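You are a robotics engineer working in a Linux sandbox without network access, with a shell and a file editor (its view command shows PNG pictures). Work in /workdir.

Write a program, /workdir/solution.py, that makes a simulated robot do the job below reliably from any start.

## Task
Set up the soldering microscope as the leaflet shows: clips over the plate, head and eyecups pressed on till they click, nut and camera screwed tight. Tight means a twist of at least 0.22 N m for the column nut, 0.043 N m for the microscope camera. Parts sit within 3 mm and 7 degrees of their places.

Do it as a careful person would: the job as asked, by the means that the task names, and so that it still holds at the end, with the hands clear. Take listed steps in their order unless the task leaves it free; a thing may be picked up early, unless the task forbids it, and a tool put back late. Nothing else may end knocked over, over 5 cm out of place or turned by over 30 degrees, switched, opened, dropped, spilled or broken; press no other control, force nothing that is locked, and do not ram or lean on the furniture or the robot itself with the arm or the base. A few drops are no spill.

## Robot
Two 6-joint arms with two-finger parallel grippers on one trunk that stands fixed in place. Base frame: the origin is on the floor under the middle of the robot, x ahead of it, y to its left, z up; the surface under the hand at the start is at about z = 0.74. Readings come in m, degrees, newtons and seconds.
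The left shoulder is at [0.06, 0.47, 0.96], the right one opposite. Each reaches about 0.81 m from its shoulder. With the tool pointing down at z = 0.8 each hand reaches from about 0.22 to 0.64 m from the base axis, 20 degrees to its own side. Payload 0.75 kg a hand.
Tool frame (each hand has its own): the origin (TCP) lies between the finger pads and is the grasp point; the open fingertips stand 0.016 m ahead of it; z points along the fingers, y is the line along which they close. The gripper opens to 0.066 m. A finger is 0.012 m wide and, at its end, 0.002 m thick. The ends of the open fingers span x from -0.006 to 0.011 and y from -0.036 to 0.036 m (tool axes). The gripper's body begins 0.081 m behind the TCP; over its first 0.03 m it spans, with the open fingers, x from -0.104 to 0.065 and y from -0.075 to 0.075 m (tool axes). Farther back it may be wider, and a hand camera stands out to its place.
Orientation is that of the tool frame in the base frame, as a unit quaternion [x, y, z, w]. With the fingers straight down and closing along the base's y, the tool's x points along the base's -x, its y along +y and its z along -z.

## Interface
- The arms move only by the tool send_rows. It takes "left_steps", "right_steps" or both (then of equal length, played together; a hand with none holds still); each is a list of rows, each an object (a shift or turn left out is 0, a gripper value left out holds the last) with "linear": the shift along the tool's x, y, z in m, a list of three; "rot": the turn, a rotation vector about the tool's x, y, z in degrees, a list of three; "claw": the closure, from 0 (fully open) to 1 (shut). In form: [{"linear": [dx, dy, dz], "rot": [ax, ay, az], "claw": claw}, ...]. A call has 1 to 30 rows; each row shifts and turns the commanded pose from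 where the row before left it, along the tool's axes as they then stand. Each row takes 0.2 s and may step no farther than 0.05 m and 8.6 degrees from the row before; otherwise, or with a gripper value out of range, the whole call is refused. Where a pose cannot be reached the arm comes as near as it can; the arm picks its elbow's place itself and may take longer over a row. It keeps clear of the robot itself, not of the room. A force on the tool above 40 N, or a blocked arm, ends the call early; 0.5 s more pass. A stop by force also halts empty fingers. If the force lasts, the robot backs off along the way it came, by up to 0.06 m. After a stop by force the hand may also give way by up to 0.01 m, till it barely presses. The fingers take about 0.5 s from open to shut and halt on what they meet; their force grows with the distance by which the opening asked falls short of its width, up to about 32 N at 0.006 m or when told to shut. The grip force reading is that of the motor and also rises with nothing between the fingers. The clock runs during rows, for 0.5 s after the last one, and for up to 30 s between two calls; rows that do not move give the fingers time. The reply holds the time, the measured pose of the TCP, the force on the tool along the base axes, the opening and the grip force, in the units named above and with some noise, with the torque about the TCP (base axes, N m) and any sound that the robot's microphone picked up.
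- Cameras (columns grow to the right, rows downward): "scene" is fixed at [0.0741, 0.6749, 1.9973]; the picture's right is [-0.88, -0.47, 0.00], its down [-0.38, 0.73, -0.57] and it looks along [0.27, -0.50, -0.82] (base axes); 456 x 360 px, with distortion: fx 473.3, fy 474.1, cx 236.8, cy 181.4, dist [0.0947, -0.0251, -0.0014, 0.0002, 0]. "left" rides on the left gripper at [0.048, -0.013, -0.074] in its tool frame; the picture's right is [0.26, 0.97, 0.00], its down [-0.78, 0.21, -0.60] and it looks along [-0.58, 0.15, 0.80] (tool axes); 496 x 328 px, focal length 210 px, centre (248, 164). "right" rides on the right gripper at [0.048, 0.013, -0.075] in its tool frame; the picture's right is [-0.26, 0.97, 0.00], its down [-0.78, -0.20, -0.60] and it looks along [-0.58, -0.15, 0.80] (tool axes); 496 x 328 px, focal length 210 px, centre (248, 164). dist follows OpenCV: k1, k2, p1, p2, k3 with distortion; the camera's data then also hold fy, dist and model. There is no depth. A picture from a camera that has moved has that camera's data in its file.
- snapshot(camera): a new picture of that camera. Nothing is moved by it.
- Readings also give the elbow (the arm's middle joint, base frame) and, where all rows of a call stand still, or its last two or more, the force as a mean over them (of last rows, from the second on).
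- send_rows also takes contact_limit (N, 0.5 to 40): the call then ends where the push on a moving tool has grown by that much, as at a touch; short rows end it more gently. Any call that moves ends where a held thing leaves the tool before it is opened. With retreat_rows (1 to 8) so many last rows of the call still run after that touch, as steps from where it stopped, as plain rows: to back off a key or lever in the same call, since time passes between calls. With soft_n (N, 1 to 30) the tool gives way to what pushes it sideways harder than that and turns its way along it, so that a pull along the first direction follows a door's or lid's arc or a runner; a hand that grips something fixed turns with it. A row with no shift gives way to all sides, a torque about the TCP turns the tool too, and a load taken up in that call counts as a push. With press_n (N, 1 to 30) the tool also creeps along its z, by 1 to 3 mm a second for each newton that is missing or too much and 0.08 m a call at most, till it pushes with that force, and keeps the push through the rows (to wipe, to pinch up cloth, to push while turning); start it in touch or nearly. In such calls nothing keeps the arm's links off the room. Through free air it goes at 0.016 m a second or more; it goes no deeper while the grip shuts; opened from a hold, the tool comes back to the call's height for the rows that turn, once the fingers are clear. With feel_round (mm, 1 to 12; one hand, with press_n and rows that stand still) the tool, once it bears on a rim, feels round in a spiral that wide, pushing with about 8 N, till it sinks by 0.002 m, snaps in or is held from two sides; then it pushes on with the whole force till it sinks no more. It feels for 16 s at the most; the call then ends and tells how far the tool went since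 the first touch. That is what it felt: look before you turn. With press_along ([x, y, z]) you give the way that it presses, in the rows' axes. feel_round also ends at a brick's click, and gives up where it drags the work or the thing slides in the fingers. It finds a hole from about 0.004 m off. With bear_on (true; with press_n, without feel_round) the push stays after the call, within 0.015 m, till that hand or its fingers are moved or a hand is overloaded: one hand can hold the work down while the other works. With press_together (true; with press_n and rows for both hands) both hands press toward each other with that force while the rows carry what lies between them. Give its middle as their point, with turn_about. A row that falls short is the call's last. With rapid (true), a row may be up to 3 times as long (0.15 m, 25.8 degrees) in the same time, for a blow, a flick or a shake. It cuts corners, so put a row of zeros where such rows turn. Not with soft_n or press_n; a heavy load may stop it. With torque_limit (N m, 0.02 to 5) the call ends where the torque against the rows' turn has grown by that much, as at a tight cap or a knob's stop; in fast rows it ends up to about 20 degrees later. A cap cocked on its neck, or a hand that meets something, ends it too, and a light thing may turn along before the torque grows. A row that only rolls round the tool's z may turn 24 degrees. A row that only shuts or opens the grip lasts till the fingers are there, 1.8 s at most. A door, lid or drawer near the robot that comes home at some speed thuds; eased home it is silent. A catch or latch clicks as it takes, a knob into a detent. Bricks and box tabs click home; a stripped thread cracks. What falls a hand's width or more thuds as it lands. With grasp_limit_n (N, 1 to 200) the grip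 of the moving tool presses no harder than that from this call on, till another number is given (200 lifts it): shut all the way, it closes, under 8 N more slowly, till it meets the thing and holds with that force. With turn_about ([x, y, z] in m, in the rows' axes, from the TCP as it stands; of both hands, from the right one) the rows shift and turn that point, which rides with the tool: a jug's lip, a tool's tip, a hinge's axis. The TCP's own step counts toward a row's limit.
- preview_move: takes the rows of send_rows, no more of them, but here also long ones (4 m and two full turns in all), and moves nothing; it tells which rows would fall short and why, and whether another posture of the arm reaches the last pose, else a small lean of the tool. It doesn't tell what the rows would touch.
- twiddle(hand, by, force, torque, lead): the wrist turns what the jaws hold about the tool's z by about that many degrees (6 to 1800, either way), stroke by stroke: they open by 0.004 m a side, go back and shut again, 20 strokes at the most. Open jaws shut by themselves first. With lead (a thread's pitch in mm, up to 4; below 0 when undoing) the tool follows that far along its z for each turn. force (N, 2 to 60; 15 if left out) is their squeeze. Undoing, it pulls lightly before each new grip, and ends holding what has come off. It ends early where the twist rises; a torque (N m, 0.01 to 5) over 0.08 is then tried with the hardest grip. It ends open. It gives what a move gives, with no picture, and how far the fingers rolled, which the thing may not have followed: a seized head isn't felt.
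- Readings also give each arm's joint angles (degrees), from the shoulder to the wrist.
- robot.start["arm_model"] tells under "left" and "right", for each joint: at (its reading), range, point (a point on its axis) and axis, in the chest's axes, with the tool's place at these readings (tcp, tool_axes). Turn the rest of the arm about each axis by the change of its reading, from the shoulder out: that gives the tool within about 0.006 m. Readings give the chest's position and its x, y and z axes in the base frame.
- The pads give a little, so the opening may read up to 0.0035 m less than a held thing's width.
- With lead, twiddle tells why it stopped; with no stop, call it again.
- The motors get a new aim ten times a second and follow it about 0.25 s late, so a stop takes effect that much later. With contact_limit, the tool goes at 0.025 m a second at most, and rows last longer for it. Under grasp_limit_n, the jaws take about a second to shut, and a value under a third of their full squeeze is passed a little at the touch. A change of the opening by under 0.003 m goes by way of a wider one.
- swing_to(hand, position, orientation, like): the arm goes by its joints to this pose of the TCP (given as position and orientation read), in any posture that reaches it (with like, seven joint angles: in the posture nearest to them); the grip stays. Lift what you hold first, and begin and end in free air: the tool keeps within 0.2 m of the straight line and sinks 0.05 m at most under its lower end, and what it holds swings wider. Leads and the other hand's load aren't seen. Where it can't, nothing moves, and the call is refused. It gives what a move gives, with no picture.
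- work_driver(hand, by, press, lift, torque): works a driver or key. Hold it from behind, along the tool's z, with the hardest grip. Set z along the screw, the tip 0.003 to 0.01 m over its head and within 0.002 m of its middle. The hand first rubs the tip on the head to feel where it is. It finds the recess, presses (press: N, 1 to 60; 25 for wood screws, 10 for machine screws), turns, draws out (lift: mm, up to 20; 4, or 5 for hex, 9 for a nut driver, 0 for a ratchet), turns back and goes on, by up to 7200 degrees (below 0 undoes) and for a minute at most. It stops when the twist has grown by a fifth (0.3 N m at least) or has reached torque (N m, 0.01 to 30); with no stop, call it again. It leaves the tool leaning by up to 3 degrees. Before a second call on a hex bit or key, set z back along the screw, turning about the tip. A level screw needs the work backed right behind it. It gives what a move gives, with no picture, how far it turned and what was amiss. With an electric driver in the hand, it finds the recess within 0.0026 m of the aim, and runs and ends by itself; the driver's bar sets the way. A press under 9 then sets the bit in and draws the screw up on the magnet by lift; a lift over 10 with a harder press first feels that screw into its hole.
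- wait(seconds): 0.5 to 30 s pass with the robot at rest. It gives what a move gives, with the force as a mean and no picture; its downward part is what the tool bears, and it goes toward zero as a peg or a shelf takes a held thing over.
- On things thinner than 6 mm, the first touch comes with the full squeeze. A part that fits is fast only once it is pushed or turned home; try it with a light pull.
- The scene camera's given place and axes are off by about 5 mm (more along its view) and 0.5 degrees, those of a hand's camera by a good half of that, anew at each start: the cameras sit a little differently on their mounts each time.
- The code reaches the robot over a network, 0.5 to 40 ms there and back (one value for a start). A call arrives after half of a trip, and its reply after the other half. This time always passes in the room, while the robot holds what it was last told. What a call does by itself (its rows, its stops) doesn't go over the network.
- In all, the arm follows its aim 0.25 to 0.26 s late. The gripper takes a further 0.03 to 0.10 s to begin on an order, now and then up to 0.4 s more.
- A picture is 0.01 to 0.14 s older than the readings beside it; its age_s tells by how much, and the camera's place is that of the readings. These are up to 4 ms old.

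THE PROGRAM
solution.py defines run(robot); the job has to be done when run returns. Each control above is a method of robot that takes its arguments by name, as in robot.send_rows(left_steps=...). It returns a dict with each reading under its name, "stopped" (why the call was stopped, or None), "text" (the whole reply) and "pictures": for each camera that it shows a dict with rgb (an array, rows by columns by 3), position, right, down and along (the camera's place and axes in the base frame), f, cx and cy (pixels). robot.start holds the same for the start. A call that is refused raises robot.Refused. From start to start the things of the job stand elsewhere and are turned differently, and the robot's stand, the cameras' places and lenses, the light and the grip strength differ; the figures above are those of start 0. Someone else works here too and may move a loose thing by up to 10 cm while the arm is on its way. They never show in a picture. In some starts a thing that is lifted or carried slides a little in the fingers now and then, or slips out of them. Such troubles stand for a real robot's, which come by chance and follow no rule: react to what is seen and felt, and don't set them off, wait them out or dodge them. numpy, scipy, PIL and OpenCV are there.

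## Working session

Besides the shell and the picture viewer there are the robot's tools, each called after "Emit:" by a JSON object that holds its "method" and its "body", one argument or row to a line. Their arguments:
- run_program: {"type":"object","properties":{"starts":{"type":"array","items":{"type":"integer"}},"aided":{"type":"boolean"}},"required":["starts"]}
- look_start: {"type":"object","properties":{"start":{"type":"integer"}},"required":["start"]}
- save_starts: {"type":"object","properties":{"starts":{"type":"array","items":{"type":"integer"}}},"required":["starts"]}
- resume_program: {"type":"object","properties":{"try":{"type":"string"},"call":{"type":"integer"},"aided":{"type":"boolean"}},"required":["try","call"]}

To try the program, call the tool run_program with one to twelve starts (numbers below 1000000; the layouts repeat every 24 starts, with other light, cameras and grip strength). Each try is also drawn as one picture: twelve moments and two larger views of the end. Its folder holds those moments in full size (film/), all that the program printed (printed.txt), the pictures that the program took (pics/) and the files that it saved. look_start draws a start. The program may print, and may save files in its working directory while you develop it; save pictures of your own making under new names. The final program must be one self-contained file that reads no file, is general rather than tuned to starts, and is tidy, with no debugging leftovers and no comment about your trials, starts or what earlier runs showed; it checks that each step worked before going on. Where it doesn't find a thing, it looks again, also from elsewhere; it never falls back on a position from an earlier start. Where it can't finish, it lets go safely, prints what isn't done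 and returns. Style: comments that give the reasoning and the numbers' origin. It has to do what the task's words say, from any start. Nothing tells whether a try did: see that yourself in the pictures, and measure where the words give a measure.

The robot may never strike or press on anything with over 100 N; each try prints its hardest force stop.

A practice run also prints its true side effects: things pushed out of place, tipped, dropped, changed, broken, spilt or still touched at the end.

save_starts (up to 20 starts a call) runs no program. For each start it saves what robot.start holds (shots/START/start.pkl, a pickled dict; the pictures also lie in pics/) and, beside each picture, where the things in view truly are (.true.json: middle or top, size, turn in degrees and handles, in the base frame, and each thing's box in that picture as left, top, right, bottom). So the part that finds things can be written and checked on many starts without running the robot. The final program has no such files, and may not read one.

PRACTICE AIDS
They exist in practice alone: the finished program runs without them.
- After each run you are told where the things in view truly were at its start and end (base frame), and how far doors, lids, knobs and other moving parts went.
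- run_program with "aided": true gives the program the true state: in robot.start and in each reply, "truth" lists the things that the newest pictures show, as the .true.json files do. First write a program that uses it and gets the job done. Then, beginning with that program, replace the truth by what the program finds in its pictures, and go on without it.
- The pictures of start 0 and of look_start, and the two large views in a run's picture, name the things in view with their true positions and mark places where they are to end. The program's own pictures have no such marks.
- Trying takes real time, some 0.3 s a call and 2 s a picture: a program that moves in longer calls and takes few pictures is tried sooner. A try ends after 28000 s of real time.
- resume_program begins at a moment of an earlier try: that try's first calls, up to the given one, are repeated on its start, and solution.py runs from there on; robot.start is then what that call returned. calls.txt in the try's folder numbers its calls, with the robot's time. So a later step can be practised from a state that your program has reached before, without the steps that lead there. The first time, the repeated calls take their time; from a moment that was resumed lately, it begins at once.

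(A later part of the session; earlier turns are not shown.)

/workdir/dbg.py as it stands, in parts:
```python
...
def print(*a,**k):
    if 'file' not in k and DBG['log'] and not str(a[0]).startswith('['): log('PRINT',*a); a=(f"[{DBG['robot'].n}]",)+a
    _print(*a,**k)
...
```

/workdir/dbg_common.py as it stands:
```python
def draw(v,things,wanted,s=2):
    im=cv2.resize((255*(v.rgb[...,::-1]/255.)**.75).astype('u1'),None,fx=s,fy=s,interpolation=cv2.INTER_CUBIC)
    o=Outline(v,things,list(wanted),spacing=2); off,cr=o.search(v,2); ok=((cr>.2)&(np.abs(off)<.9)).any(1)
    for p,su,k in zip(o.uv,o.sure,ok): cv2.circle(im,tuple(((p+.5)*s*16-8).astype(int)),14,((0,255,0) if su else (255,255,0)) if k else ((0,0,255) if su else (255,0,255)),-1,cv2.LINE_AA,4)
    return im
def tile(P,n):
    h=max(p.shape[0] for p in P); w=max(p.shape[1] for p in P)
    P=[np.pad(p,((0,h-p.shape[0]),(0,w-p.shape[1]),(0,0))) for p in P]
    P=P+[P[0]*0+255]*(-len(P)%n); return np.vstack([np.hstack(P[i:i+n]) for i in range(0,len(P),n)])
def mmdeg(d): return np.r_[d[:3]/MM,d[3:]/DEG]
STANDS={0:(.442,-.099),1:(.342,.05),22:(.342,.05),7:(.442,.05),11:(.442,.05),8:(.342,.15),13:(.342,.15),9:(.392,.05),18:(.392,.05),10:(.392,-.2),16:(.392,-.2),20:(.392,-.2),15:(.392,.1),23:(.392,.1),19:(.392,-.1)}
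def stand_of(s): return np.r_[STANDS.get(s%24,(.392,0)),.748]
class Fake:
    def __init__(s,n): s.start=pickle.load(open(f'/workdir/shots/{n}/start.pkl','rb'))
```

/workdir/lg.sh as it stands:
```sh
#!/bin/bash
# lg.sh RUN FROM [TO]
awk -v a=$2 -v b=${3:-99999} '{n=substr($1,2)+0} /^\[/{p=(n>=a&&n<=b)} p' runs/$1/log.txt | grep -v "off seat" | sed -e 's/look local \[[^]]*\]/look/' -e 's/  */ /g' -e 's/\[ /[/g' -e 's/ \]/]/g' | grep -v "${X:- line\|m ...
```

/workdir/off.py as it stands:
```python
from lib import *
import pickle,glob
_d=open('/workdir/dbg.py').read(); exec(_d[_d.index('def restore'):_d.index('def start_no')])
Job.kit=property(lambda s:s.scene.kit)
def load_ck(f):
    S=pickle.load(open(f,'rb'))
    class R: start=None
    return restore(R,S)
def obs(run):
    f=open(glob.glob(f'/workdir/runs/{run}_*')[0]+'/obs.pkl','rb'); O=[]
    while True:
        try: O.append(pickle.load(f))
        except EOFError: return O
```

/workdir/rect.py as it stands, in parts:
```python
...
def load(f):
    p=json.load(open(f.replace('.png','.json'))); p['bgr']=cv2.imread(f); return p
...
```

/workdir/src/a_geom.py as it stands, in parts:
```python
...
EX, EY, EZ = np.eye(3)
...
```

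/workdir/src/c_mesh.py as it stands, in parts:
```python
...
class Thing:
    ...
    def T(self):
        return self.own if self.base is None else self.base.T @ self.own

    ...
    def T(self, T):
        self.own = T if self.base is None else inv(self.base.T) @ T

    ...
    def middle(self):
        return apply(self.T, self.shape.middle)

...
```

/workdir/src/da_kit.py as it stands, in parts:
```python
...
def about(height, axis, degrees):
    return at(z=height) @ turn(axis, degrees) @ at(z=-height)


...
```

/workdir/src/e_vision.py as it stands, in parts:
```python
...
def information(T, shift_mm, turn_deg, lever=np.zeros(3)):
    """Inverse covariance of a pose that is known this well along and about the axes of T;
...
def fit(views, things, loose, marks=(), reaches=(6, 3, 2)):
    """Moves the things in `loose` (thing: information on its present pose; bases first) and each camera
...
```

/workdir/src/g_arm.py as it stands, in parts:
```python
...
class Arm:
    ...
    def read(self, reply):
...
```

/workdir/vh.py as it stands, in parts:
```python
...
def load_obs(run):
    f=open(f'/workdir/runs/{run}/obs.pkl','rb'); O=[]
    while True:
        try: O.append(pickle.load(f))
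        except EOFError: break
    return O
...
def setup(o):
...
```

```bash
cd /workdir; X=mass W=260 ./lg.sh 059_start52 788 903 | grep -v "^\[8[3-8].\] \(line\|grip\)"
```

```text
[788] line 25 miss [-1.5 -0.7 -1.2 -0.1 -0.1 -0.3] F [0.3 1.1 3.5]
[789] look stand [0.5 -0.9 -0.1] 0.00 | microscope camera 0.77/434 d[-0.2 0.1 -0.8 1.9 0.6 -0.] truth-me [-2.6 6.8 0.4] tilt 90/88
[790] line 11 miss [-0. 0.5 -1.2 -0.2 0.2 0.4] F [-2.1 0. 2.8]
[791] line 7 miss [1.3 1.3 0.4 0.3 -0.1 0.2] F [0.1 1. 3.5]
[792] line 2 miss [0.2 0.1 -0.1 0. 0.1 -0.1] F [1.4 -0.2 2.3]
[793] grip 0.0 -> 39.2 32.0 [-0.1 -0.1 -0.1 0. 0. 0.]
[794] line 30 miss [0.2 -0.3 1.4 0. -0.2 -0.] F [5.5 2.6 -6.3]
[795] look stand [0.5 -0.9 -0.1] 0.00 | held 0.76/269 d[0.1 -0.3 0.2 -0.1 0.1 0.4] truth-me [-3. 7.2 0.2] tilt 90/88
[798] look stand [0.5 -0.9 -0.1] 0.00 | camera adapter 0.87/203 d[0.1 0.1 0.2 -0. -0.1 -0.] truth-me [0.7 -0.3 0.2] tilt 0/0 | held 0.83/274 d[0.5 0.3 -0.9 -0.1 2.6 -0.5] truth-me [0.6 0.2 9.] tilt 178/3
[799] line 13 miss [0.1 0.4 2.1 0.2 -0.2 0.1] F [2.5 6.3 1.9]
[800] look stand [0.5 -0.9 -0.1] 0.00 | camera adapter 0.82/223 d[0.6 0.1 0.4 0. 0. 0.] truth-me [0.1 -0.3 -0.] tilt 0/0 | held 0.86/274 d[0. 0. -0.1 -0.1 0. -0.] truth-me [0.9 0.3 8.4] tilt 179/0
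[801] line 8 miss [0.4 0.4 1. 0.1 -0.5 0.1] F [-0.8 0.4 3.5]
[802] line 10 miss [-0.3 0.5 -0.7 -0. 0.1 0.] F [-0.4 1.8 2.9]
[802] touch() h 16.4 -> -1.3 off [-0.4 0.5 -0. 0.1 0.] F [-0.4 1.8 2.9]
[802] enter() h 16.4 -> -1.3 off [-0.4 0.5 -0. 0.1 0.] F [-0.4 1.8 2.9]
[803] line 1 miss [-0.9 0.3 -1.7 -0.3 0.3 0.2] F [2. 8.3 -1.6]
[804] look stand [0.5 -0.7 -0.] 0.00 | camera adapter 0.91/53 d[0.2 -0.4 -0. -0. 0. -0.] truth-me [0.6 -0.5 0.5] tilt 0/0 | held 0.77/272 d[-0.1 0. 0.1 -0.3 -0. -0.2] truth-me [1.4 0.2 7.8] tilt 180/1
[804] lower() h -1.3 -> -1.5 off [-1.2 0.3 0.1 0.2 0.5] F [2. 8.3 -1.6]
[805] grip 55.2 -> 55.2 0.1 [-1.2 -0.1 -1.2 0.1 0.5 -0.1]
[806] line 12 miss [-0.8 0.2 -2.1 -0. 0.9 -0.3] F [4.6 11.9 -0.3]
[807] line 29 miss [-1.1 0.2 -1.9 0.2 0.7 -0.2] F [3.4 9.5 1.7]
[808] look stand [0.5 -0.7 -0.] 0.00 | microscope camera 0.83/203 d[0.1 -0.3 -0. -0.2 -1. 0.] truth-me [0.7 -0.6 6.8] tilt 180/0
[808] settle microscope camera [1.2 -1.5 0.7 0.5]
[809] look stand [0.5 -0.8 -0.] 0.00 | microscope camera 0.46/199 d[-0.8 -0.2 -0.4 0.1 0.8 -2.1] truth-me [-0.3 -0.4 3.3] tilt 180/1
[810] look stand [0.6 -0.8 -0.] 0.00 | microscope camera 0.81/202 d[-0.1 0. -0.1 -0. 0.2 -0.] truth-me [0.7 -0.7 6.9] tilt 180/0
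[810] PRINT Trying again: the microscope camera is not in its place.
[810] PLAN microscope camera left cost 1.7 lean 20 rank 0 final True 0s
[815] look stand [0.7 -0.5 0.] 0.79 | microscope camera 0.82/230 d[0.8 0.9 0.1 0.7 -0. -0.3] truth-me [-0.1 -1.3 6.9] tilt 180/1
[816] line 24 miss [0.3 0.4 0.1 -0.1 -0.2 0.1] F [0.7 -1.1 4.1]
[817] look stand [0.7 -0.3 0.1] 0.84 | microscope camera 0.82/500 d[-0.1 0. -0.2 -0.1 0.1 0.] truth-me [-0. -1.4 7.1] tilt 180/0
[818] line 12 miss [-0.6 -1.2 0.1 0.2 0.1 -0.1] F [0.7 0. 2.9]
[819] line 8 miss [-0.2 -0.3 0.2 0. -0. -0.1] F [5.8 -9. 4.2]
[820] grip 0.0 -> 39.2 32.0 [0. 0.1 0. 0. -0. -0.]
[821] line 27 miss [-0.5 -0.1 -1.4 -0.1 0. -0.2] F [-9.1 12.4 -8.1]
[822] look stand [0.7 -0.2 0.1] 0.74 | held 0.70/318 d[-0.1 -0.1 0.1 0.3 0.4 -0.2] truth-me [0.8 -1.4 8.2] tilt 180/1
[825] look stand [0.8 -0.1 0.1] 0.78 | camera adapter 0.86/213 d[0.4 -0.4 0.2 0.1 -0. -0.1] truth-me [0.3 -1.3 0.2] tilt 0/0 | held 0.74/319 d[-0. 0. 0. -0.2 -0. -0.1] truth-me [-0.1 -1.7 7.5] tilt 179/1
[826] line 17 miss [0.1 -0.8 -0.2 -0.1 -0.2 -0.] F [3.6 -5.7 1.3]
[827] look stand [0.8 -0.1 0.1] 0.77 | camera adapter 0.81/141 d[0.5 -0.4 0.2 0.2 0.1 0.] truth-me [0.2 -1.2 0.3] tilt 0/0 | held 0.68/318 d[-0. -0. -0. 0.3 -0. 0.2] truth-me [0.9 -0.9 8.2] tilt 179/0
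[828] line 6 miss [0.9 0.5 1.6 -0.3 -0.3 0.1] F [10. -15.2 5.8]
[829] line 11 miss [0.2 -0.1 0.3 -0.1 0.1 -0.] F [11.4 -15.3 4.9]
[829] touch() h 14.0 -> -0.3 off [0.1 -0.2 -0.1 0.1 -0.] F [11.4 -15.3 4.9]
[829] enter() h 14.0 -> -0.3 off [0.1 -0.2 -0.1 0.1 -0.] F [11.4 -15.3 4.9]
[831] look stand [0.7 -0.1 0.1] 0.81 | camera adapter 0.79/53 d[0.3 -0.6 0.2 0.2 0. -0.] truth-me [0.4 -1. 0.3] tilt 0/0 | held 0.70/318 d[0. -0.1 -0.2 0.3 -0.1 0.1] truth-me [0.3 -1.6 7.5] tilt 180/0
[831] lower() h -0.3 -> -0.4 off [0.8 0.2 -0.2 0. -0.3] F [7.9 -11.6 2.1]
[835] look stand [0.8 -0.2 0.1] 0.78 | microscope camera 0.83/235 d[0.6 -0.1 -1.2 0.4 -0.3 0.4] truth-me [0.8 -1.4 6.7] tilt 180/0
[835] settle microscope camera [1.4 -1.6 0.3 0.3]
[836] look stand [0.8 -0.2 0.1] 0.78 | microscope camera 0.81/237 d[1. 0. -2.8 -0.1 0.1 -0.4] truth-me [1.1 -1.7 5.5] tilt 180/0
[840] look stand [0.8 -0.2 0.] 0.43 | microscope camera 0.80/223 d[1.2 0.3 -3.3 -0.2 -0.4 0.1] truth-me [1. -1.8 6.] tilt 180/0
[842] look stand [0.7 -0.3 0.] 0.50 | microscope camera 0.75/265 d[1.4 -0.3 -1.4 0.3 -0.1 0.4] truth-me [0.7 -1.2 7.4] tilt 180/1
[847] STROKE left lean 30 180->160 h -2.3 proofs 0 32:12(39.6) [-159.0, -4.0]
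[849] look stand [0.5 -0.4 -0.] 0.45 | microscope camera 0.65/314 d[2.1 0.5 -0.9 0.6 -0.5 -0.6] truth-me [0.2 -0.9 8.3] tilt 180/1
[854] STROKE left lean 30 249->160 h -3.2 proofs 0 32:13(39.7) 32:8(39.7) 32:13(39.7) [-159.0, -94.0]
[860] STROKE left lean 30 250->160 h -3.2 proofs 0 32:15(39.8) 32:9(39.8) 32:14(40.0) [-160.0, 176.0]
[862] look stand [0.5 -0.5 -0.] 0.65 | microscope camera 0.67/309 d[0.8 1.9 -0. 1. -0.5 -0.] truth-me [0.5 -0.1 8.3] tilt 180/1
[867] STROKE left lean 30 250->160 h -3.2 proofs 0 32:13(39.5) 32:6(39.5) 32:15(40.0) [-161.0, 86.0]
[873] STROKE left lean 30 250->160 h -3.2 proofs 0 32:15(39.5) 32:7(39.6) 32:12(39.5) [-161.0, -4.0]
[875] look stand [0.5 -0.5 -0.] 0.61 | microscope camera 0.67/315 d[-0.1 4.6 0. 0.9 -0.5 0.1] truth-me [0.4 -0.7 8.2] tilt 180/1
[880] STROKE left lean 30 250->160 h -3.2 proofs 0 32:10(39.5) 32:11(39.5) 32:18(39.7) [-163.0, -94.0]
[886] STROKE left lean 30 250->160 h -3.2 proofs 0 32:11(39.7) 32:6(39.7) 32:12(39.7) [-164.0, 176.0]
[888] look stand [0.6 -0.5 -0.] 0.70 | microscope camera 0.65/307 d[-1.6 6.5 0.2 1. -0.8 -0.5] truth-me [-0. -0.6 8.1] tilt 180/1
[890] grip 0.0 -> 39.3 14.6 [0.5 -0.5 -0. -0.1 -0.1 0.1]
[893] STROKE left lean 30 250->160 h -3.1 proofs 0 32:14(39.3) 32:4(39.3) 32:17(39.4) [-166.0, 86.0]
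[894] grip 64.9 -> 64.5 0.0 [0.9 0.9 -0.5 0.2 -0.3 0.1]
[896] grip 0.0 -> 39.8 15.9 [0.2 0.2 1. 0. 0. 0.]
[899] STROKE left lean 30 250->160 h -3.1 proofs 0 32:8(39.3) 32:9(39.3) 32:15(39.3) [-167.0, -4.0]
[900] REPLY send_rows None {'heard': 'thud'}
[900] grip 64.9 -> 64.4 0.1 [0.9 1. 0.1 0.4 -0.1 -0.1]
[901] look stand [0.6 -0.3 0.] 0.68 | microscope camera 0.20/268 d[1.2 -0.6 2.7 1.9 0.3 -8.6] truth-me [95.8 143.6 -258.6] tilt 133/2
[901] PRINT Trying again: the microscope camera does not show where it should.
[902] line 12 miss [1.1 0. 1.3 0.1 -0.1 -0.1] F [0.8 -1.4 -4.1]
[903] line 27 miss [0.2 -0.5 1.8 0.1 -0.3 -0.2] F [1.4 -1.3 -4.8]
```

```bash
cd /workdir; cat vh.py; cat src/d_sh*; python vo.py 059_start52 787 798 815
```

```text
# vh.py RUN:call ... : zoomed held part
from off import *
import sys
exec(open('dbg_common.py').read())
def load_obs(run):
    f=open(f'/workdir/runs/{run}/obs.pkl','rb'); O=[]
    while True:
        try: O.append(pickle.load(f))
        except EOFError: break
    return O
job=load_ck(sorted(glob.glob('runs/057_start39/ck_*.pkl'))[0]); sc=job.scene; K=job.kit
def setup(o):
    for p in K: p.fasten(None)
    sc.set_board(o['board']); sc.stand.T=o['stand']; sc.parts=[]
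    for p,(T,ins,m) in zip(K,o['parts']):
        p.T=T
        if m: p.fasten(p.parent)
        if ins: sc.parts.append(p)
    v=View.__new__(View); v.rgb,v.f,v.centre,v.T,v.info,v.prior=[o[k] for k in('rgb','f','centre','T','info','prior')]; v.size=np.array(v.rgb.shape[1::-1])
    v.near=[Thing(finger_shape(o['opening']),inv(o['mount']),'fingers')]
    held=None if o['held'] is None else K[o['held']]
    if held: v.near.append(Thing(held.shape,inv(o['mount'])@o['hold']))
    return v,held
def zoom(v,th,T,things,S=7,R=45):
    c=v.pixels(apply(inv(v.T)@T,np.array([[0,0,.018]])))[0]
    raw=cv2.resize((255*(v.rgb[...,::-1]/255.)**.7).astype('u1'),None,fx=S,fy=S,interpolation=cv2.INTER_CUBIC)
    im=draw(v,things,[th],S); x,y=(np.maximum(c-R,0)*S).astype(int)
    return [cv2.resize(a[y:y+2*R*S,x:x+2*R*S],(320,320),interpolation=cv2.INTER_AREA) for a in(raw,im)]
if __name__=='__main__':
    P=[]; C={}
    for a in sys.argv[1:]:
        run,n=a.split(':'); run=run if '_' in run else '057_start'+run
        if run not in C: C[run]=load_obs(run)
        o=[o for o in C[run] if o['n']==int(n)][0]; v,held=setup(o)
        th=v.near[1] if held else K[o['loose'][0]]
        P+=zoom(v,th,v.T@th.T if held else th.T,[t for t in sc.things if t is not held])
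    cv2.imwrite('v/a.jpg',tile(P,6))


# The kit, in mm, as measured in close pictures. Each part stands as it will when mounted, x away
# from the robot, its origin on its axis at its lowest point; the stand and the board share theirs.
TABLE = Shape(block(400, 600, -40, -8, TABLE_BLUE, at(205)))
BOARD = Shape(prism([(0, 0, 0, -8, BROWN), (145, 380, 0, -8, BROWN), (145, 380, 0, 0, GREY), (0, 0, 0, 0, GREY)]))
HOLDERS = Shape(*[tube(12, 15.5, 0, 11.2, BLACK, at(-105, y)) for y in (-150, -215, -280)],
                tube(18.1, 21.4, 0, 13.2, BLACK, at(90, -160)),
                *[tube(2.8, 6.4, 0, 11.5, BLACK, at(-70, y)) for y in (255, 305)])
STAND = Shape(block(110, 80, 0, 12.7, WHITE, corner=12, bevel=2), block(104.1, 74.1, 10, 19.8, WHITE),
              tube(30.4, 34, 18, 22.2, BLACK, at(-40)),
              *[rod(2.7, 18, 19.85, HOLE, at(-15, y), sides=16) for y in (50, -50)],
              block(20.8, 20.8, 18, 33.8, WHITE, at(65), corner=3, bevel=0.8),
              block(10.9, 10.9, 30, 170, STEEL, at(65), corner=1, bevel=1.5),
              rod(3.8, 165, 184.5, STEEL, at(65), sides=20))
LEAFLET = Shape(block(1, 210, 0, 297, WHITE, turn(EY, 30)))
PLATE = Shape(lathe([(0, 0, BLUE), (28.8, 0, BLUE), (30, 1.2, BLUE), (30, 9.4, BLUE), (29.4, 10, BLUE), (0, 10, BLUE)]))
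POST = (lathe([(0, 0, STEEL), (1.5, 0, STEEL), (2.4, 1.2, STEEL), (2.4, 22, STEEL), (0, 22, STEEL)], sides=20),
        rod(6.5, 18.8, 32, STEEL, bevel=1, sides=24))
LEAF = block(21, 3.4, 19.4, 20.2, STEEL, at(21))
CLIP = Shape(*POST, LEAF)
SPACER = Shape(sleeve(11.5, 17, 75, BLACK, 3, 0.5, 1.5))
ARM = Shape(sleeve(11.3, 22.3, 50, WHITE, 3, 0.8, 1.2), block(17.1, 18.9, 0, 43.3, WHITE, at(-38.3), 3, 1.5),
            *[rod(16.4, 19.4, 34.7, BLACK, at(-38, 0, 23.7) @ turn(EX, a), bevel=1) for a in (90, -90)],
            block(12, 16, 0, 13.35, WHITE, at(-66)), tube(24.2, 33.1, 0, 13.4, WHITE, at(-105), 1.5),
            *[block(4.2, 2.5, 10, 29.3, WHITE, at(-67.6, y)) for y in (7.3, -7.3)])
COLLAR = Shape(sleeve(11.6, 17.1, 12.2, RED, 3.6, 0.8, 1.5))
NUT = Shape(lathe([(4.1, 0, BLACK), (16.7, 0, BLACK), (16.7, 3, BLACK), (18.6, 3, BLACK), (18.6, 16.7, BLACK),
                   (4.1, 16.7, BLACK), (4.1, 0, BLACK)]))
LIGHT = Shape(tube(17.9, 23.6, 0, 20, BLACK), tube(17.9, 29.4, 20, 28.8, YELLOW, lead=1.5))
BARREL = (rod(17, 0, 35, BLACK), rod(28.2, 34.2, 80.4, WHITE, bevel=1), rod(28.5, 51.6, 69.6, BLACK),
          lathe([(0, 78, STEEL), (17.4, 78, STEEL), (17.4, 88.6, STEEL), (16.4, 89.6, STEEL), (12.9, 89.6, GLASS), (0, 89.6, GLASS)]))
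KEY = block(8, 3.7, 34.5, 43.2, BLACK, at(32.6))
ZOOM = Shape(*BARREL, KEY)
POINTERS = {CLIP: (Shape(*POST), Shape(LEAF)), ZOOM: (Shape(*BARREL), Shape(KEY))}      # round bodies and what sticks out of them
EYE_TUBES = [at(-31.8, y, 65.1) @ turn(EY, -30) for y in (31, -31)]          # their mouths
HEAD = Shape(tube(17.8, 26.6, 0, 12, BLACK), block(25.9, 47, 11, 36.4, WHITE, corner=8.3, bevel=1.5),
             tube(12, 14.8, 33, 58.4, STEEL, at(11), 1.4),
             *[solid for T in EYE_TUBES
               for solid in (tube(12, 14.8, -20.8, 0, BLACK, T, 1.2), rod(14.8, -42, -20.8, WHITE, T))])
SHANK = lathe([(0, 0, STEEL), (10.6, 0, STEEL), (11.6, 1, STEEL), (11.6, 22, STEEL), (0, 22, STEEL)])
EYEPIECE = Shape(SHANK, rod(14.9, 21, 42.9, BLACK, bevel=0.7), rod(12.2, 40, 50, BLACK, bevel=1))
CUP = Shape(lathe([(12.6, 0, GREEN), (15.8, 0, GREEN), (17.8, 15, GREEN), (14.1, 15.7, GREEN), (12.6, 15.7, GREEN),
                   (12.6, 0, GREEN)]))
ADAPTER = Shape(SHANK, rod(14.9, 21, 50.4, NAVY, bevel=0.7),
                lathe([(0, 48, STEEL), (12.1, 48, STEEL), (12.1, 55.6, STEEL), (11.4, 56.3, STEEL), (7.9, 56.3, GLASS),
                       (0, 56.3, GLASS)]))
CAMERA = Shape(tube(12.7, 15.9, 0, 9.7, STEEL), block(19.6, 19.6, 8.8, 41.8, RED, corner=2.9, bevel=0.8))

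# The robot's own cross beam with the arms' feet and the camera's mast, in the chest's axes.
TRUNK = Shape(block(132, 610, -220, -125, BLACK, at(44)), rod(30, -125, 1000, BLACK, at(-30), sides=8),
              *[rod(75, -125, 40, BLACK, at(60, y), sides=8) for y in (470, -470)])

# What to keep out of on the benches at both sides, where others work: cloth on the left, a jig and bottles on the right.
BESIDE = [Shape(block(400, 300, -8, 42, GREY, at(205, 920))),
          Shape(block(300, 300, -8, 95, GREY, at(300, -920)), block(180, 300, -8, 295, GREY, at(420, -920)))]

# A finger's sections in tool axes, mm: z, least and greatest x, inner and outer y beyond half the opening.
FINGER_SECTIONS = np.array([(-76, -24, 24, 6, 27), (-50, -25, 31, 5.5, 27), (-36, -19.5, 21, 4.6, 23),
                            (16.2, -1.6, 8.5, 0, 1.6)])


def finger_corners(sections, opening, grown=0.0):
    """Both fingers' corners in mm: (finger, section, corner, 3)."""
    z, x0, x1, y0, y1 = (sections + np.array([0, -1, 1, -1, 1]) * grown).T
    one = np.stack([np.c_[x, y + opening / MM / 2, z] for x, y in ((x1, y1), (x0, y1), (x0, y0), (x1, y0))], 1)
    return np.array([one, one[:, ::-1] * [1, -1, 1]])


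def finger_shape(opening):
    """What the fingers hide from the hand's camera, with a small allowance."""
    solids = []
    for rings in finger_corners(FINGER_SECTIONS, opening, 0.7):
        caps = rings[[0, -1]].mean(1, keepdims=True).repeat(4, 1) + [0, 0, 0.7]
        solids.append(Solid(np.concatenate([caps[:1], rings, caps[1:]]), [FINGER] * (len(rings) + 1)))
    return Shape(*solids)


@functools.lru_cache(maxsize=200)
def hand_balls(opening):
    """The gripper as balls (x, y, z, radius) in tool axes, in m."""
    heights = [16.2, 13, 9, 4, -2, -9, -17, -26, -36, -44, -52, -64]
    sections = np.array([[np.interp(z, FINGER_SECTIONS[:, 0], column) for column in FINGER_SECTIONS.T] for z in heights])
    corners = finger_corners(sections, opening)
    fingers = np.concatenate([corners, (corners[:, :, [0, 2]] + corners[:, :, [1, 3]]) / 2], 2).reshape(-1, 3)
    bracket = apply(turn(EY, 25), grid((-14, 0, 14), (-17, 0, 17), (-6, 6))) + [-89, 0, -111]
    groups = [(fingers, 0), (grid((-17, 0, 17), np.linspace(-66, 66, 9), [-86]), 12),
              (grid([55], (-13, 13), [-80]), 13), (bracket, 10), (grid((-55, -35), [0], [-115]), 20),
              (grid([-8], [0], (-125, -150, -175, -200)), 34)]
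    return np.vstack([np.c_[points, np.full(len(points), radius)] for points, radius in groups]) * MM
```

View /workdir/v/a.jpg

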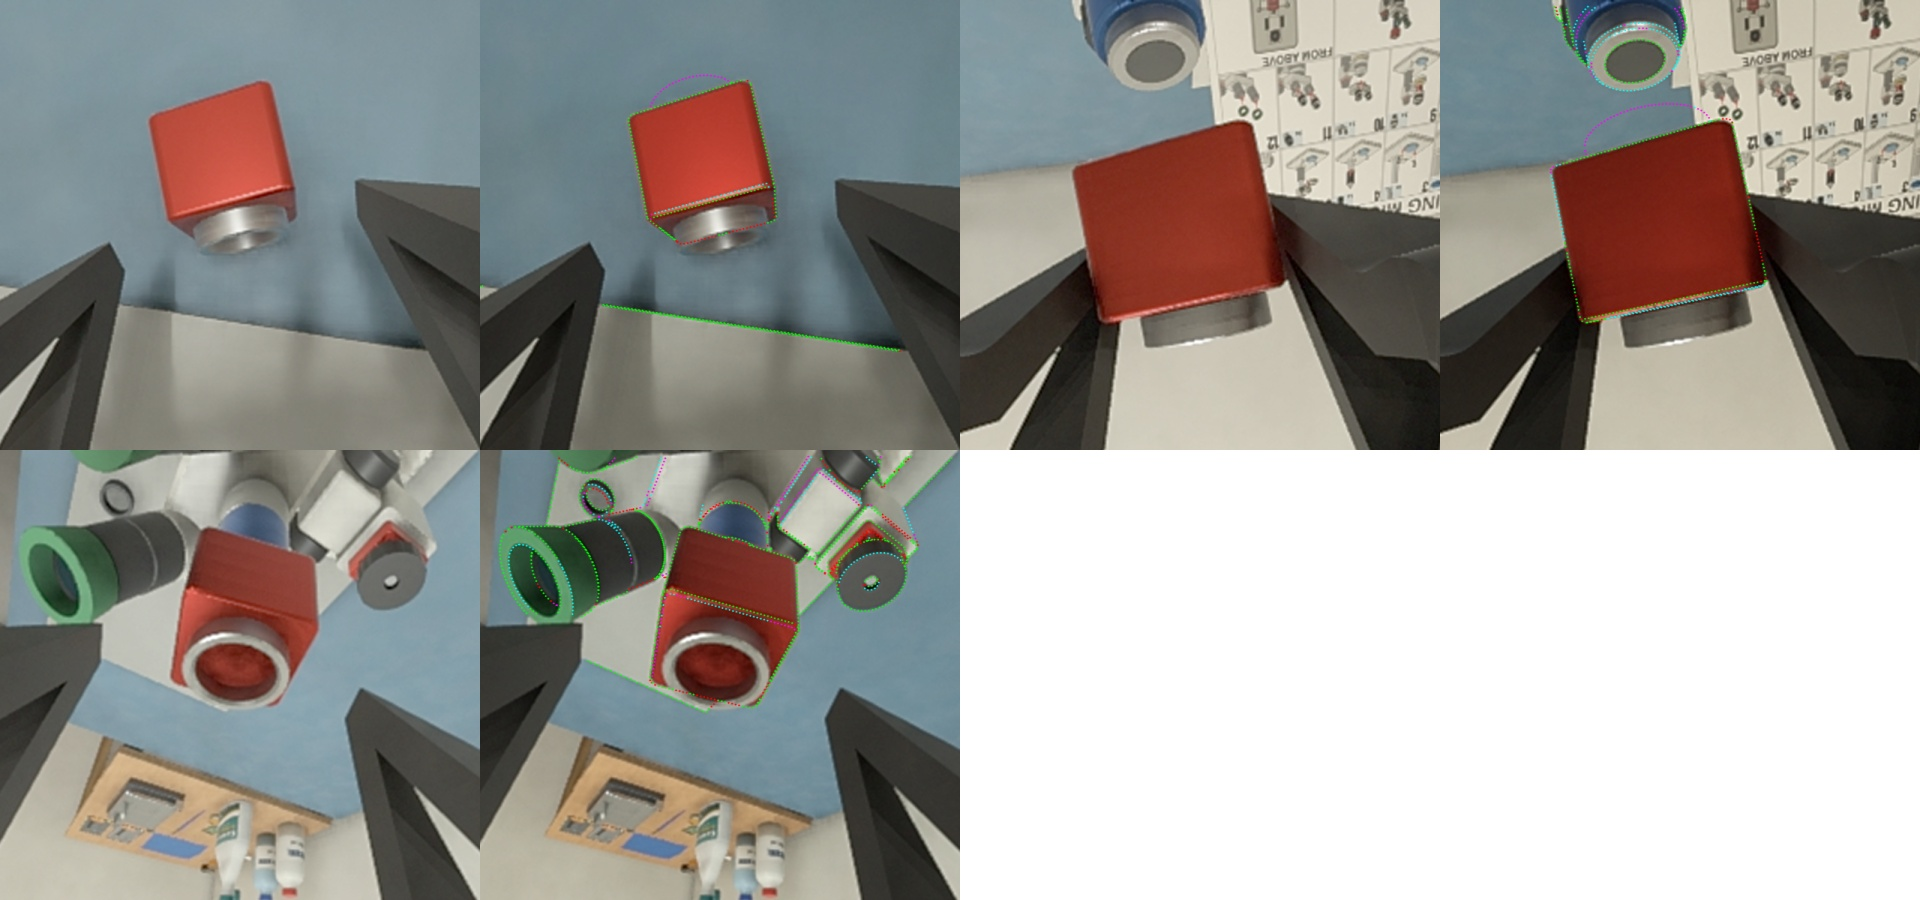

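```bash
cd /workdir; cat src/e_v*
```

```text
# ---------------------------------------------------------------- fitting shapes to pictures

class View:
    """A picture without distortion and the camera's pose. `near` holds what rides with the
    camera (fingers, a held part), at poses in the camera's axes."""

    def __init__(self, picture):
        self.f = float(picture["f"])
        self.centre = np.array([picture["cx"], picture["cy"]], float) - 0.5   # pixel middles at whole numbers
        rgb = np.ascontiguousarray(picture["rgb"])
        if picture.get("dist") is not None:
            K = np.array([[self.f, 0, self.centre[0]], [0, self.f, self.centre[1]], [0, 0, 1]])
            lens = K.copy()
            lens[1, 1] = picture.get("fy", self.f)
            rgb = cv2.undistort(rgb, lens, np.array(picture["dist"], float), None, K)
        self.rgb = rgb
        self.size = np.array(rgb.shape[1::-1])
        axes = np.array([picture["right"], picture["down"], picture["along"]], float).T
        self.T = pose(Rotation.from_matrix(axes).as_matrix(), picture["position"])
        self.near, self.prior, self.info = [], self.T.copy(), None

    def smooth(self, sigma):
        return cv2.GaussianBlur(self.rgb.astype(np.float32), (0, 0), sigma)

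    def pixels(self, local):
        return local[..., :2] / np.maximum(local[..., 2:], 1e-4) * self.f + self.centre

    def project(self, points):
        return self.pixels(apply(inv(self.T), points))

    def rays(self, uv):
        return np.concatenate([(uv - self.centre) / self.f, np.ones(uv.shape[:-1] + (1,))], -1)

    def inside(self, uv, border=2):
        return ((uv >= border) & (uv <= self.size - 1 - border)).all(-1)

    def placed(self, things):
        """Each thing in sight, with its pose in the camera's axes."""
        back = inv(self.T)
        listed = [(t, back @ t.T) for t in things if t not in self.near] + [(t, t.T) for t in self.near]
        cone = np.arctan(np.linalg.norm(self.size) / 2 / self.f)
        middles = np.array([apply(M, t.shape.middle) for t, M in listed]).reshape(-1, 3)
        off = np.hypot(middles[:, 0], middles[:, 1]) * np.cos(cone) - middles[:, 2] * np.sin(cone)
        return [pair for pair, o in zip(listed, off) if o < pair[0].shape.radius]


def lookup(image, uv):
    flat = uv.reshape(-1, 2).astype(np.float32)
    width = 1024                                # remap takes no more than 32767 rows or columns
    grid = np.resize(flat, (len(flat) // width + 1, width, 2)) if len(flat) else np.zeros((1, 1, 2), np.float32)
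    out = cv2.remap(image, grid, None, cv2.INTER_LINEAR, borderMode=cv2.BORDER_REPLICATE)
    return out.reshape((-1,) + image.shape[2:])[:len(flat)].reshape(uv.shape[:-1] + image.shape[2:])


def shade(colours, upward):
    """The room's light comes from above: sides show about 0.7 of a top's brightness."""
    lit = np.array(colours, float)
    lit[..., :3] *= (0.68 + np.where(upward > 0, 0.32, 0.2) * upward)[..., None]
    return lit


def cast(view, placed, uv):
    """What each pixel should show: depth, shaded colour and the index into `placed` (-1: nothing known)."""
    depth, colour, which = np.full(len(uv), np.inf), np.zeros((len(uv), 4)), np.full(len(uv), -1)
    if not len(uv) or not placed:
        return depth, colour, which
    low, high = uv.min(0), uv.max(0)
    gathered = []
    for k, (thing, M) in enumerate(placed):
        shape = thing.shape
        middle = apply(M, shape.middle)
        if middle[2] > 1.5 * shape.radius:
            span = 2 * view.f * shape.radius / (middle[2] - shape.radius)
            if (view.pixels(middle) + span < low).any() or (view.pixels(middle) - span > high).any():
                continue
        normals, vertices = shape.normals @ M[:3, :3].T, apply(M, shape.vertices)
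        front = (normals * vertices[shape.quads[:, 0]]).sum(1) < 0
        gathered.append((vertices[shape.quads[front]], normals[front], shape.colours[front], np.full(front.sum(), k)))
    if not gathered:
        return depth, colour, which
    corners, normals, colours, owner = (np.concatenate(part) for part in zip(*gathered))
    # Faces and pixels meet in cells of 4 px, so that each face is tried on few pixels only.
    flat = view.pixels(corners)
    first = np.floor((np.maximum(flat.min(1), low) - low) / 4).astype(int)
    last = np.floor((np.minimum(flat.max(1), high) - low) / 4).astype(int)
    cell = ((uv - low) // 4).astype(int)
    columns, rows = cell.max(0) + 1
    key = cell[:, 1] * columns + cell[:, 0]
    order = np.argsort(key)
    starts = np.searchsorted(key[order], np.arange(columns * rows + 1))
    usable = (last >= first).all(1) & (corners[..., 2].max(1) > 0.005)
    face, row = spread(np.where(usable, last[:, 1] - first[:, 1] + 1, 0))
    begin = starts[(first[face, 1] + row) * columns + first[face, 0]]
    run, step = spread(starts[(first[face, 1] + row) * columns + last[face, 0] + 1] - begin)
    face, pixel = face[run], order[begin[run] + step]
    rays, sides = view.rays(uv), np.cross(corners, np.roll(corners, -1, 1))
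    for side in range(4):
        within = np.einsum("ij,ij->i", sides[face, side], rays[pixel]) <= 1e-14
        face, pixel = face[within], pixel[within]
    far = (normals * corners[:, 0]).sum(1)[face] / (np.einsum("ij,ij->i", normals[face], rays[pixel]) - 1e-15)
    order = np.argsort(-far)
    order = order[far[order] > 0]
    face, pixel = face[order], pixel[order]
    depth[pixel], which[pixel] = far[order], owner[face]
    colour[pixel] = shade(colours[face], normals[face] @ view.T[2, :3])
    return depth, colour, which


class Outline:
    """Points on the visible edges of some things, with the step in colour expected across each."""

    def __init__(self, view, things, wanted, spacing=2.5, most=450):
        placed = view.placed(things)
        parts = [(np.zeros((0, 3)), np.zeros((0, 3)), np.zeros(0, int), np.zeros(0, int))]
        for k, (thing, M) in enumerate(placed):
            if thing in wanted:
                points, tangents = self.along_edges(view, thing.shape, M, spacing, most)
                parts.append((points, tangents, np.full(len(points), k), np.full(len(points), wanted.index(thing))))
        points, tangents, own, owner = (np.concatenate(part) for part in zip(*parts))
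        uv = view.pixels(points)
        way = unit(view.pixels(points + 1e-4 * tangents) - uv)
        normal = np.c_[way[:, 1], -way[:, 0]]
        depth, colour, which = cast(view, placed, np.vstack([uv, uv + 1.2 * normal, uv - 1.2 * normal]))
        depth, colour, which = depth.reshape(3, -1), colour.reshape(3, -1, 4), which.reshape(3, -1)
        unknown = (which[1:] < 0).any(0)
        step = (colour[1, :, :3] - colour[2, :, :3]) / (colour[1:, :, :3].mean((0, 2)) + 25)[:, None]
        size = np.linalg.norm(step, axis=1) / np.sqrt(3)
        shiny = colour[1:, :, 3].any(0)
        # Something nearer right beside an edge would be taken for it.
        crowded = ((depth[1:] < points[:, 2] - 12 * MM) & (which[1:] != own)).any(0)
        keep = ((depth[0] > points[:, 2] - 1.5 * MM) & view.inside(uv, 3) & ~crowded & (which[1:] == own).any(0)
                & ((size > 0.08) | unknown | (shiny & (which[1] != which[2]))))
        self.sure = (~unknown & (size > np.where(shiny, 0.5, 0.25)))[keep]
        self.size = np.where(unknown, 0.3, size)[keep]
        self.points, self.uv, self.normal = points[keep], uv[keep], normal[keep]
        # A shadow can reverse the step in brightness, but not that between two different hues.
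        hues = unit(colour[1, :, :3] + 1) - unit(colour[2, :, :3] + 1)
        self.hue = (unit(hues) * (np.linalg.norm(hues, axis=1, keepdims=True) > 0.25))[keep]
        self.step, self.owner = unit(step[keep]), owner[keep]

    @staticmethod
    def along_edges(view, shape, M, spacing, most):
        vertices = apply(M, shape.vertices)
        front = ((shape.normals @ M[:3, :3].T) * vertices[shape.quads[:, 0]]).sum(1) < 0
        a, b = front[shape.edges[:, 2]], front[shape.edges[:, 3]]
        shown = (a != b) | (shape.sharp & a)
        edges, spans = shape.edges[shown], shape.spans[shown]
        start, way = vertices[edges[:, 0]], vertices[edges[:, 1]] - vertices[edges[:, 0]]
        ends = start[:, None] + way[:, None] * spans[..., None]
        uv = view.pixels(ends)
        length = np.linalg.norm(uv[:, 1] - uv[:, 0], axis=1) * ((ends[..., 2] > 0.015).all(1) & view.inside(uv).any(1))
        total = np.r_[0, np.cumsum(length)]
        marks = np.arange(spacing / 2, total[-1], max(spacing, total[-1] / (3 * most)))
        piece = np.searchsorted(total, marks) - 1
        u = spans[piece, 0] + (marks - total[piece]) / length[piece] * (spans[piece, 1] - spans[piece, 0])
        return start[piece] + way[piece] * u[:, None], unit(way[piece])

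    def response(self, change, level):
        """How much a change of colour per pixel (..., points, 3) looks like the expected edge."""
        change = change / (level[..., None] + 25) / np.sqrt(3)
        size = np.linalg.norm(change, axis=-1)
        by_hue = np.where(self.hue.any(1), np.minimum(size, 5 * (change * self.hue).sum(-1)), -1)
        return np.where(self.sure, np.maximum((change * self.step).sum(-1), by_hue), size)

    def search(self, view, reach):
        """The three best edges across each point: their offsets in px and how credible each is."""
        s = np.arange(-reach - 1, reach + 1.1, 0.5)
        line = self.uv + s[:, None, None] * self.normal
        side = np.c_[-self.normal[:, 1], self.normal[:, 0]]
        image = view.smooth(0.6)
        profile = sum(lookup(image, line + k * side) for k in (-1, 0, 1)) / 3
        r = self.response(profile[2:] - profile[:-2], profile[np.abs(s) < 2.1].mean((0, 2)))
        before, here, after = r[:-2], r[1:-1], r[2:]
        # A sharp step spreads over about two pixels; weak ones must still stand out of the grain.
        full = np.clip(0.3 * self.size, 0.07, 0.25)
        credit = np.clip((here - 0.018) / full, 0, 1.5) * (here >= before) * (here > after)
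        credit *= view.inside(line[2:-2], 1)
        offsets = s[2:-2, None] + 0.25 * (after - before) / np.maximum(2 * here - before - after, 1e-6)
        best = np.argsort(-credit, axis=0)[:3]
        credit = np.take_along_axis(credit, best, 0)
        return np.where(credit > 0, np.take_along_axis(offsets, best, 0), 0).T, credit.T

    def slopes(self, view):
        """Pixels across the edge for each metre that a point moves, in the camera's axes."""
        x, y, z = self.points.T
        across = self.normal * view.f / z[:, None]
        return np.c_[across, -(across[:, 0] * x + across[:, 1] * y) / z]


def information(T, shift_mm, turn_deg, lever=np.zeros(3)):
    """Inverse covariance of a pose that is known this well along and about the axes of T;
    the shift is that of the point at `lever` from its origin."""
    info, link = np.zeros((6, 6)), np.eye(6)
    for k, sigma in enumerate((np.ones(3) * shift_mm * MM, np.ones(3) * turn_deg * DEG)):
        info[3 * k:3 * k + 3, 3 * k:3 * k + 3] = T[:3, :3] @ np.diag(sigma ** -2.0) @ T[:3, :3].T
    link[:3, 3:] = np.cross(lever, np.eye(3))
    return link.T @ info @ link


EDGE_SIGMA = 1.2        # px; well above the scatter of 0.3, since neighbouring points err together


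def fit(views, things, loose, marks=(), reaches=(6, 3, 2)):
    """Moves the things in `loose` (thing: information on its present pose; bases first) and each camera
    that has `info` until the edges of `loose` and `marks` lie on the pictures' edges.
    Returns for each of those things the share of its edge points found and their number."""
    wanted = list(loose) + [t for t in marks if t not in loose]
    unknowns = list(loose) + [v for v in views if v.info is not None]
    priors = [(t.T.copy(), loose[t]) for t in loose] + [(v.prior, v.info) for v in unknowns[len(loose):]]
    count = 6 * len(unknowns)
    if not views:
        return {thing: (0.0, 0) for thing in wanted}
    for reach in reaches:
        blocks = []
        for view in views:
            outline = Outline(view, things, wanted)
            offsets, credit = outline.search(view, reach)
            slopes, J = outline.slopes(view), np.zeros((len(offsets), count))
            for k, thing in enumerate(wanted):
                own, riding = outline.owner == k, thing in view.near
                frame = np.eye(4) if riding else view.T
                g, X = slopes[own] @ frame[:3, :3].T, apply(frame, outline.points[own])
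                mover = thing
                while mover not in loose and mover.base is not None:
                    mover = mover.base
                if mover in loose:
                    j = 6 * unknowns.index(mover)
                    J[own, j:j + 6] = np.c_[g, np.cross(X - mover.T[:3, 3], g)]
                if view.info is not None and not riding:
                    j = 6 * unknowns.index(view)
                    J[own, j:j + 6] = -np.c_[g, np.cross(X - view.T[:3, 3], g)]
            blocks.append((J, offsets, credit, np.where(outline.sure, 1.0, 0.4), outline.owner))
        J, offsets, credit, trust, owner = (np.concatenate(part) for part in zip(*blocks))
        held, pull, step = np.zeros((count, count)), np.zeros(count), np.zeros(count)
        for k, (unknown, (T, info)) in enumerate(zip(unknowns, priors)):
            held[6 * k:6 * k + 6, 6 * k:6 * k + 6] = info
            pull[6 * k:6 * k + 6] = info @ difference(T, unknown.T)
        # Each point is shared among its candidate edges and "no edge"; the sharing narrows step by step.
        for sigma in np.geomspace(reach / 2, max(0.5, reach / 6), 7) if count else ():
            like = credit * np.exp(-0.5 * ((offsets - (J @ step)[:, None]) / sigma) ** 2)
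            total = like.sum(1) + 1e-9
            weight = trust * total / (total + 0.25) / EDGE_SIGMA ** 2
            aim = (like * offsets).sum(1) / total
            step = np.linalg.solve(J.T @ (J * weight[:, None]) + held, J.T @ (weight * aim) + pull)
        for unknown, T in [(unknown, twist(unknown.T, own)) for unknown, own in zip(unknowns, step.reshape(-1, 6))]:
            unknown.T = T
    found = (np.minimum(2 * credit, 1) * (np.abs(offsets - (J @ step)[:, None]) < 0.9)).max(1)
    if count:
        spread_of = np.linalg.inv(J.T @ (J * weight[:, None]) + held)
        for k, unknown in enumerate(unknowns):
            unknown.covariance = spread_of[6 * k:6 * k + 6, 6 * k:6 * k + 6]
    return {thing: ((trust * found)[owner == k].sum() / (trust[owner == k].sum() + 3), int((owner == k).sum()))
            for k, thing in enumerate(wanted)}


def edge_scores(view, outline, motions, blur=1.3):
    """How well an outline lies on edges after each of many rigid motions in the camera's axes."""
    image = view.smooth(blur)
    across, down = (cv2.Sobel(image, cv2.CV_32F, 1 - k, k, scale=1 / 8) for k in (0, 1))
    level, trust = image.mean(2), np.where(outline.sure, 1.0, 0.4)
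    full = np.clip(0.3 * outline.size, 0.07, 0.25) / blur
    scores = []
    for M in np.array_split(motions, len(motions) * len(trust) // 150000 + 1):
        uv = view.pixels(outline.points @ M[:, :3, :3].transpose(0, 2, 1) + M[:, None, :3, 3])
        change = lookup(across, uv) * outline.normal[:, :1] + lookup(down, uv) * outline.normal[:, 1:]
        r = np.clip(outline.response(change, lookup(level, uv)) / full, -0.5, 1) * view.inside(uv)
        scores.append(r @ trust / (trust.sum() + 3))
    return np.concatenate(scores)


def aim_camera(view, things, marks, degrees):
    """Turns a camera that may point wrong by this much so that the marks fall on the picture's edges."""
    for span, step, blur in ((degrees, 1.0, 2.5), (1.5, 0.5, 1.5)):
        outline = Outline(view, things, list(marks), spacing=6, most=70)
        line = np.arange(-span, span + 0.01, step)
        turns = np.array(list(itertools.product(line, line, np.arange(-span, span + 0.01, 2 * step)))) * DEG
        motions = np.tile(np.eye(4), (len(turns), 1, 1))
        motions[:, :3, :3] = Rotation.from_rotvec(turns).as_matrix()
        scores = edge_scores(view, outline, motions, blur)
        view.T = view.T @ inv(motions[scores.argmax()])
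```

```bash
cd /workdir; cat > t64.py <<'EOF'
import sys
A=sys.argv[1:]; sys.argv=sys.argv[:1]
src=open('vh.py').read(); __name__='x'; exec(src)
R=[]
K[6].twins=np.array([about(8.35,EX,180)])
for run in sorted(sum([glob.glob('runs/'+a+'*') for a in A],[])):
    run=run[5:]; last=-9
    for o in load_obs(run):
        gap=o['n']-last; last=o['n']
        if gap<3 or o['held'] is not None or not o['loose']: continue
        p=K[o['loose'][0]]
        if not len(p.twins) or o['parts'][o['loose'][0]][2]: continue
        v,h=setup(o); v.info=None
        if p.middle[2]>.8: continue
        T0=p.T.copy(); r=[]
        for tw in [np.eye(4),*p.twins]:
            p.T=T0@tw
            s,c=fit([v],sc.things,{p:information(np.eye(4),3,5,p.middle-p.T[:3,3])},(),(7,4,2,2))[p]; r.append((s,c))
        R.append((run,o['n'],p.name,np.array(r)))
pickle.dump(R,open('tw_'+A[0]+'.pkl','wb'))
EOF
export OMP_NUM_THREADS=1 OPENBLAS_NUM_THREADS=1; time (python t64.py 059 058 & python t64.py 057 054; wait)
cat > t65.py <<'EOF'
import pickle,numpy as np
np.set_printoptions(precision=2,suppress=True,linewidth=200)
R=pickle.load(open('tw_059.pkl','rb'))+pickle.load(open('tw_057.pkl','rb'))
for name in sorted({r[2] for r in R}):
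    L=[r for r in R if r[2]==name]
    def lead(r): m=(r[3][:,0]-.5)*r[3][:,1]; return (m[1:].max()-m[0])/r[3][0,1]
    def lead2(r): m=r[3][:,0]; return (m[1:].max()-m[0])
    L.sort(key=lead,reverse=True); print(name,len(L),np.percentile([lead(r) for r in L],[5,50,90,95]),np.percentile([lead2(r) for r in L],[5,50,90,95,100]))
    for r in L[:4]: print('   ',r[0],r[1],f'{lead(r):.2f} {lead2(r):.2f}',r[3].ravel())
EOF
python t65.py
```

```text
camera adapter 28 [-0.31 -0.22 -0.12 -0.09] [-0.3  -0.2   0.01  0.03  0.05]
    059_start52 761 -0.02 0.01 [  0.76 231.     0.77 205.  ]
    054_start42 736 -0.09 0.05 [  0.74 287.     0.79 148.  ]
    059_start59 892 -0.10 -0.09 [  0.78 213.     0.69 204.  ]
    059_start61 1036 -0.13 0.03 [  0.8  289.     0.84 148.  ]
column nut 35 [-0.4  -0.08  0.    0.02] [-0.38 -0.11 -0.01 -0.01  0.  ]
    057_start34 490 0.09 -0.02 [  0.86 129.     0.84 171.  ]
    059_start58 460 0.03 -0.04 [  0.82 129.     0.78 162.  ]
    054_start43 390 0.02 -0.08 [  0.85 134.     0.77 184.  ]
    059_start65 378 0.00 0.00 [  0.58 111.     0.59 111.  ]
eyecup 61 [-0.52 -0.39 -0.23 -0.21] [-0.51 -0.38 -0.24 -0.22 -0.21]
    059_start64 868 -0.15 -0.22 [  0.94 164.     0.72 218.  ]
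    059_start59 863 -0.16 -0.21 [  0.84 168.     0.64 224.  ]
    059_start52 731 -0.19 -0.22 [  0.77 168.     0.56 243.  ]
    059_start58 825 -0.21 -0.22 [  0.76 167.     0.54 218.  ]
eyepiece 64 [-0.44 -0.29 -0.17 -0.09] [-0.43 -0.3  -0.2  -0.11  0.28]
    059_start56 714 0.34 0.28 [  0.63 133.     0.91 153.  ]
    059_start56 743 0.14 0.06 [  0.82 125.     0.88 152.  ]
    054_start37 644 0.03 0.01 [ 0.86 63.    0.87 67.  ]
    054_start43 720 -0.09 -0.11 [  0.92 144.     0.81 152.  ]
microscope camera 34 [-0.26 -0.14 -0.02  0.05] [-0.24 -0.1  -0.02 -0.01  0.13]
    059_start52 787 0.19 0.13 [  0.77 205.     0.52 198.     0.52 194.     0.3  334.     0.71 224.     0.9  239.  ]
    059_start56 859 0.05 -0.01 [  0.85 176.     0.7  143.     0.76 148.     0.3  327.     0.68 228.     0.84 210.  ]
    057_start39 1079 0.04 -0.00 [  0.83 186.     0.67 149.     0.72 152.     0.31 330.     0.74 220.     0.83 210.  ]
    057_start31 1075 -0.01 -0.05 [  0.84 212.     0.57 169.     0.43 158.     0.41 317.     0.8  217.     0.79 244.  ]
stage clip 456 [-0.32 -0.18 -0.07 -0.03] [-0.31 -0.18 -0.06 -0.02  0.13]
    057_start28 351 0.15 0.13 [ 0.65 68.    0.78 73.  ]
    057_start32 408 0.11 0.01 [  0.04 107.     0.05  83.  ]
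    059_start63 175 0.10 0.04 [  0.64  89.     0.68 118.  ]
    059_start61 193 0.10 0.10 [  0.47 136.     0.57 128.  ]
real	0m17.180s
user	0m29.849s
sys	0m2.276s
```

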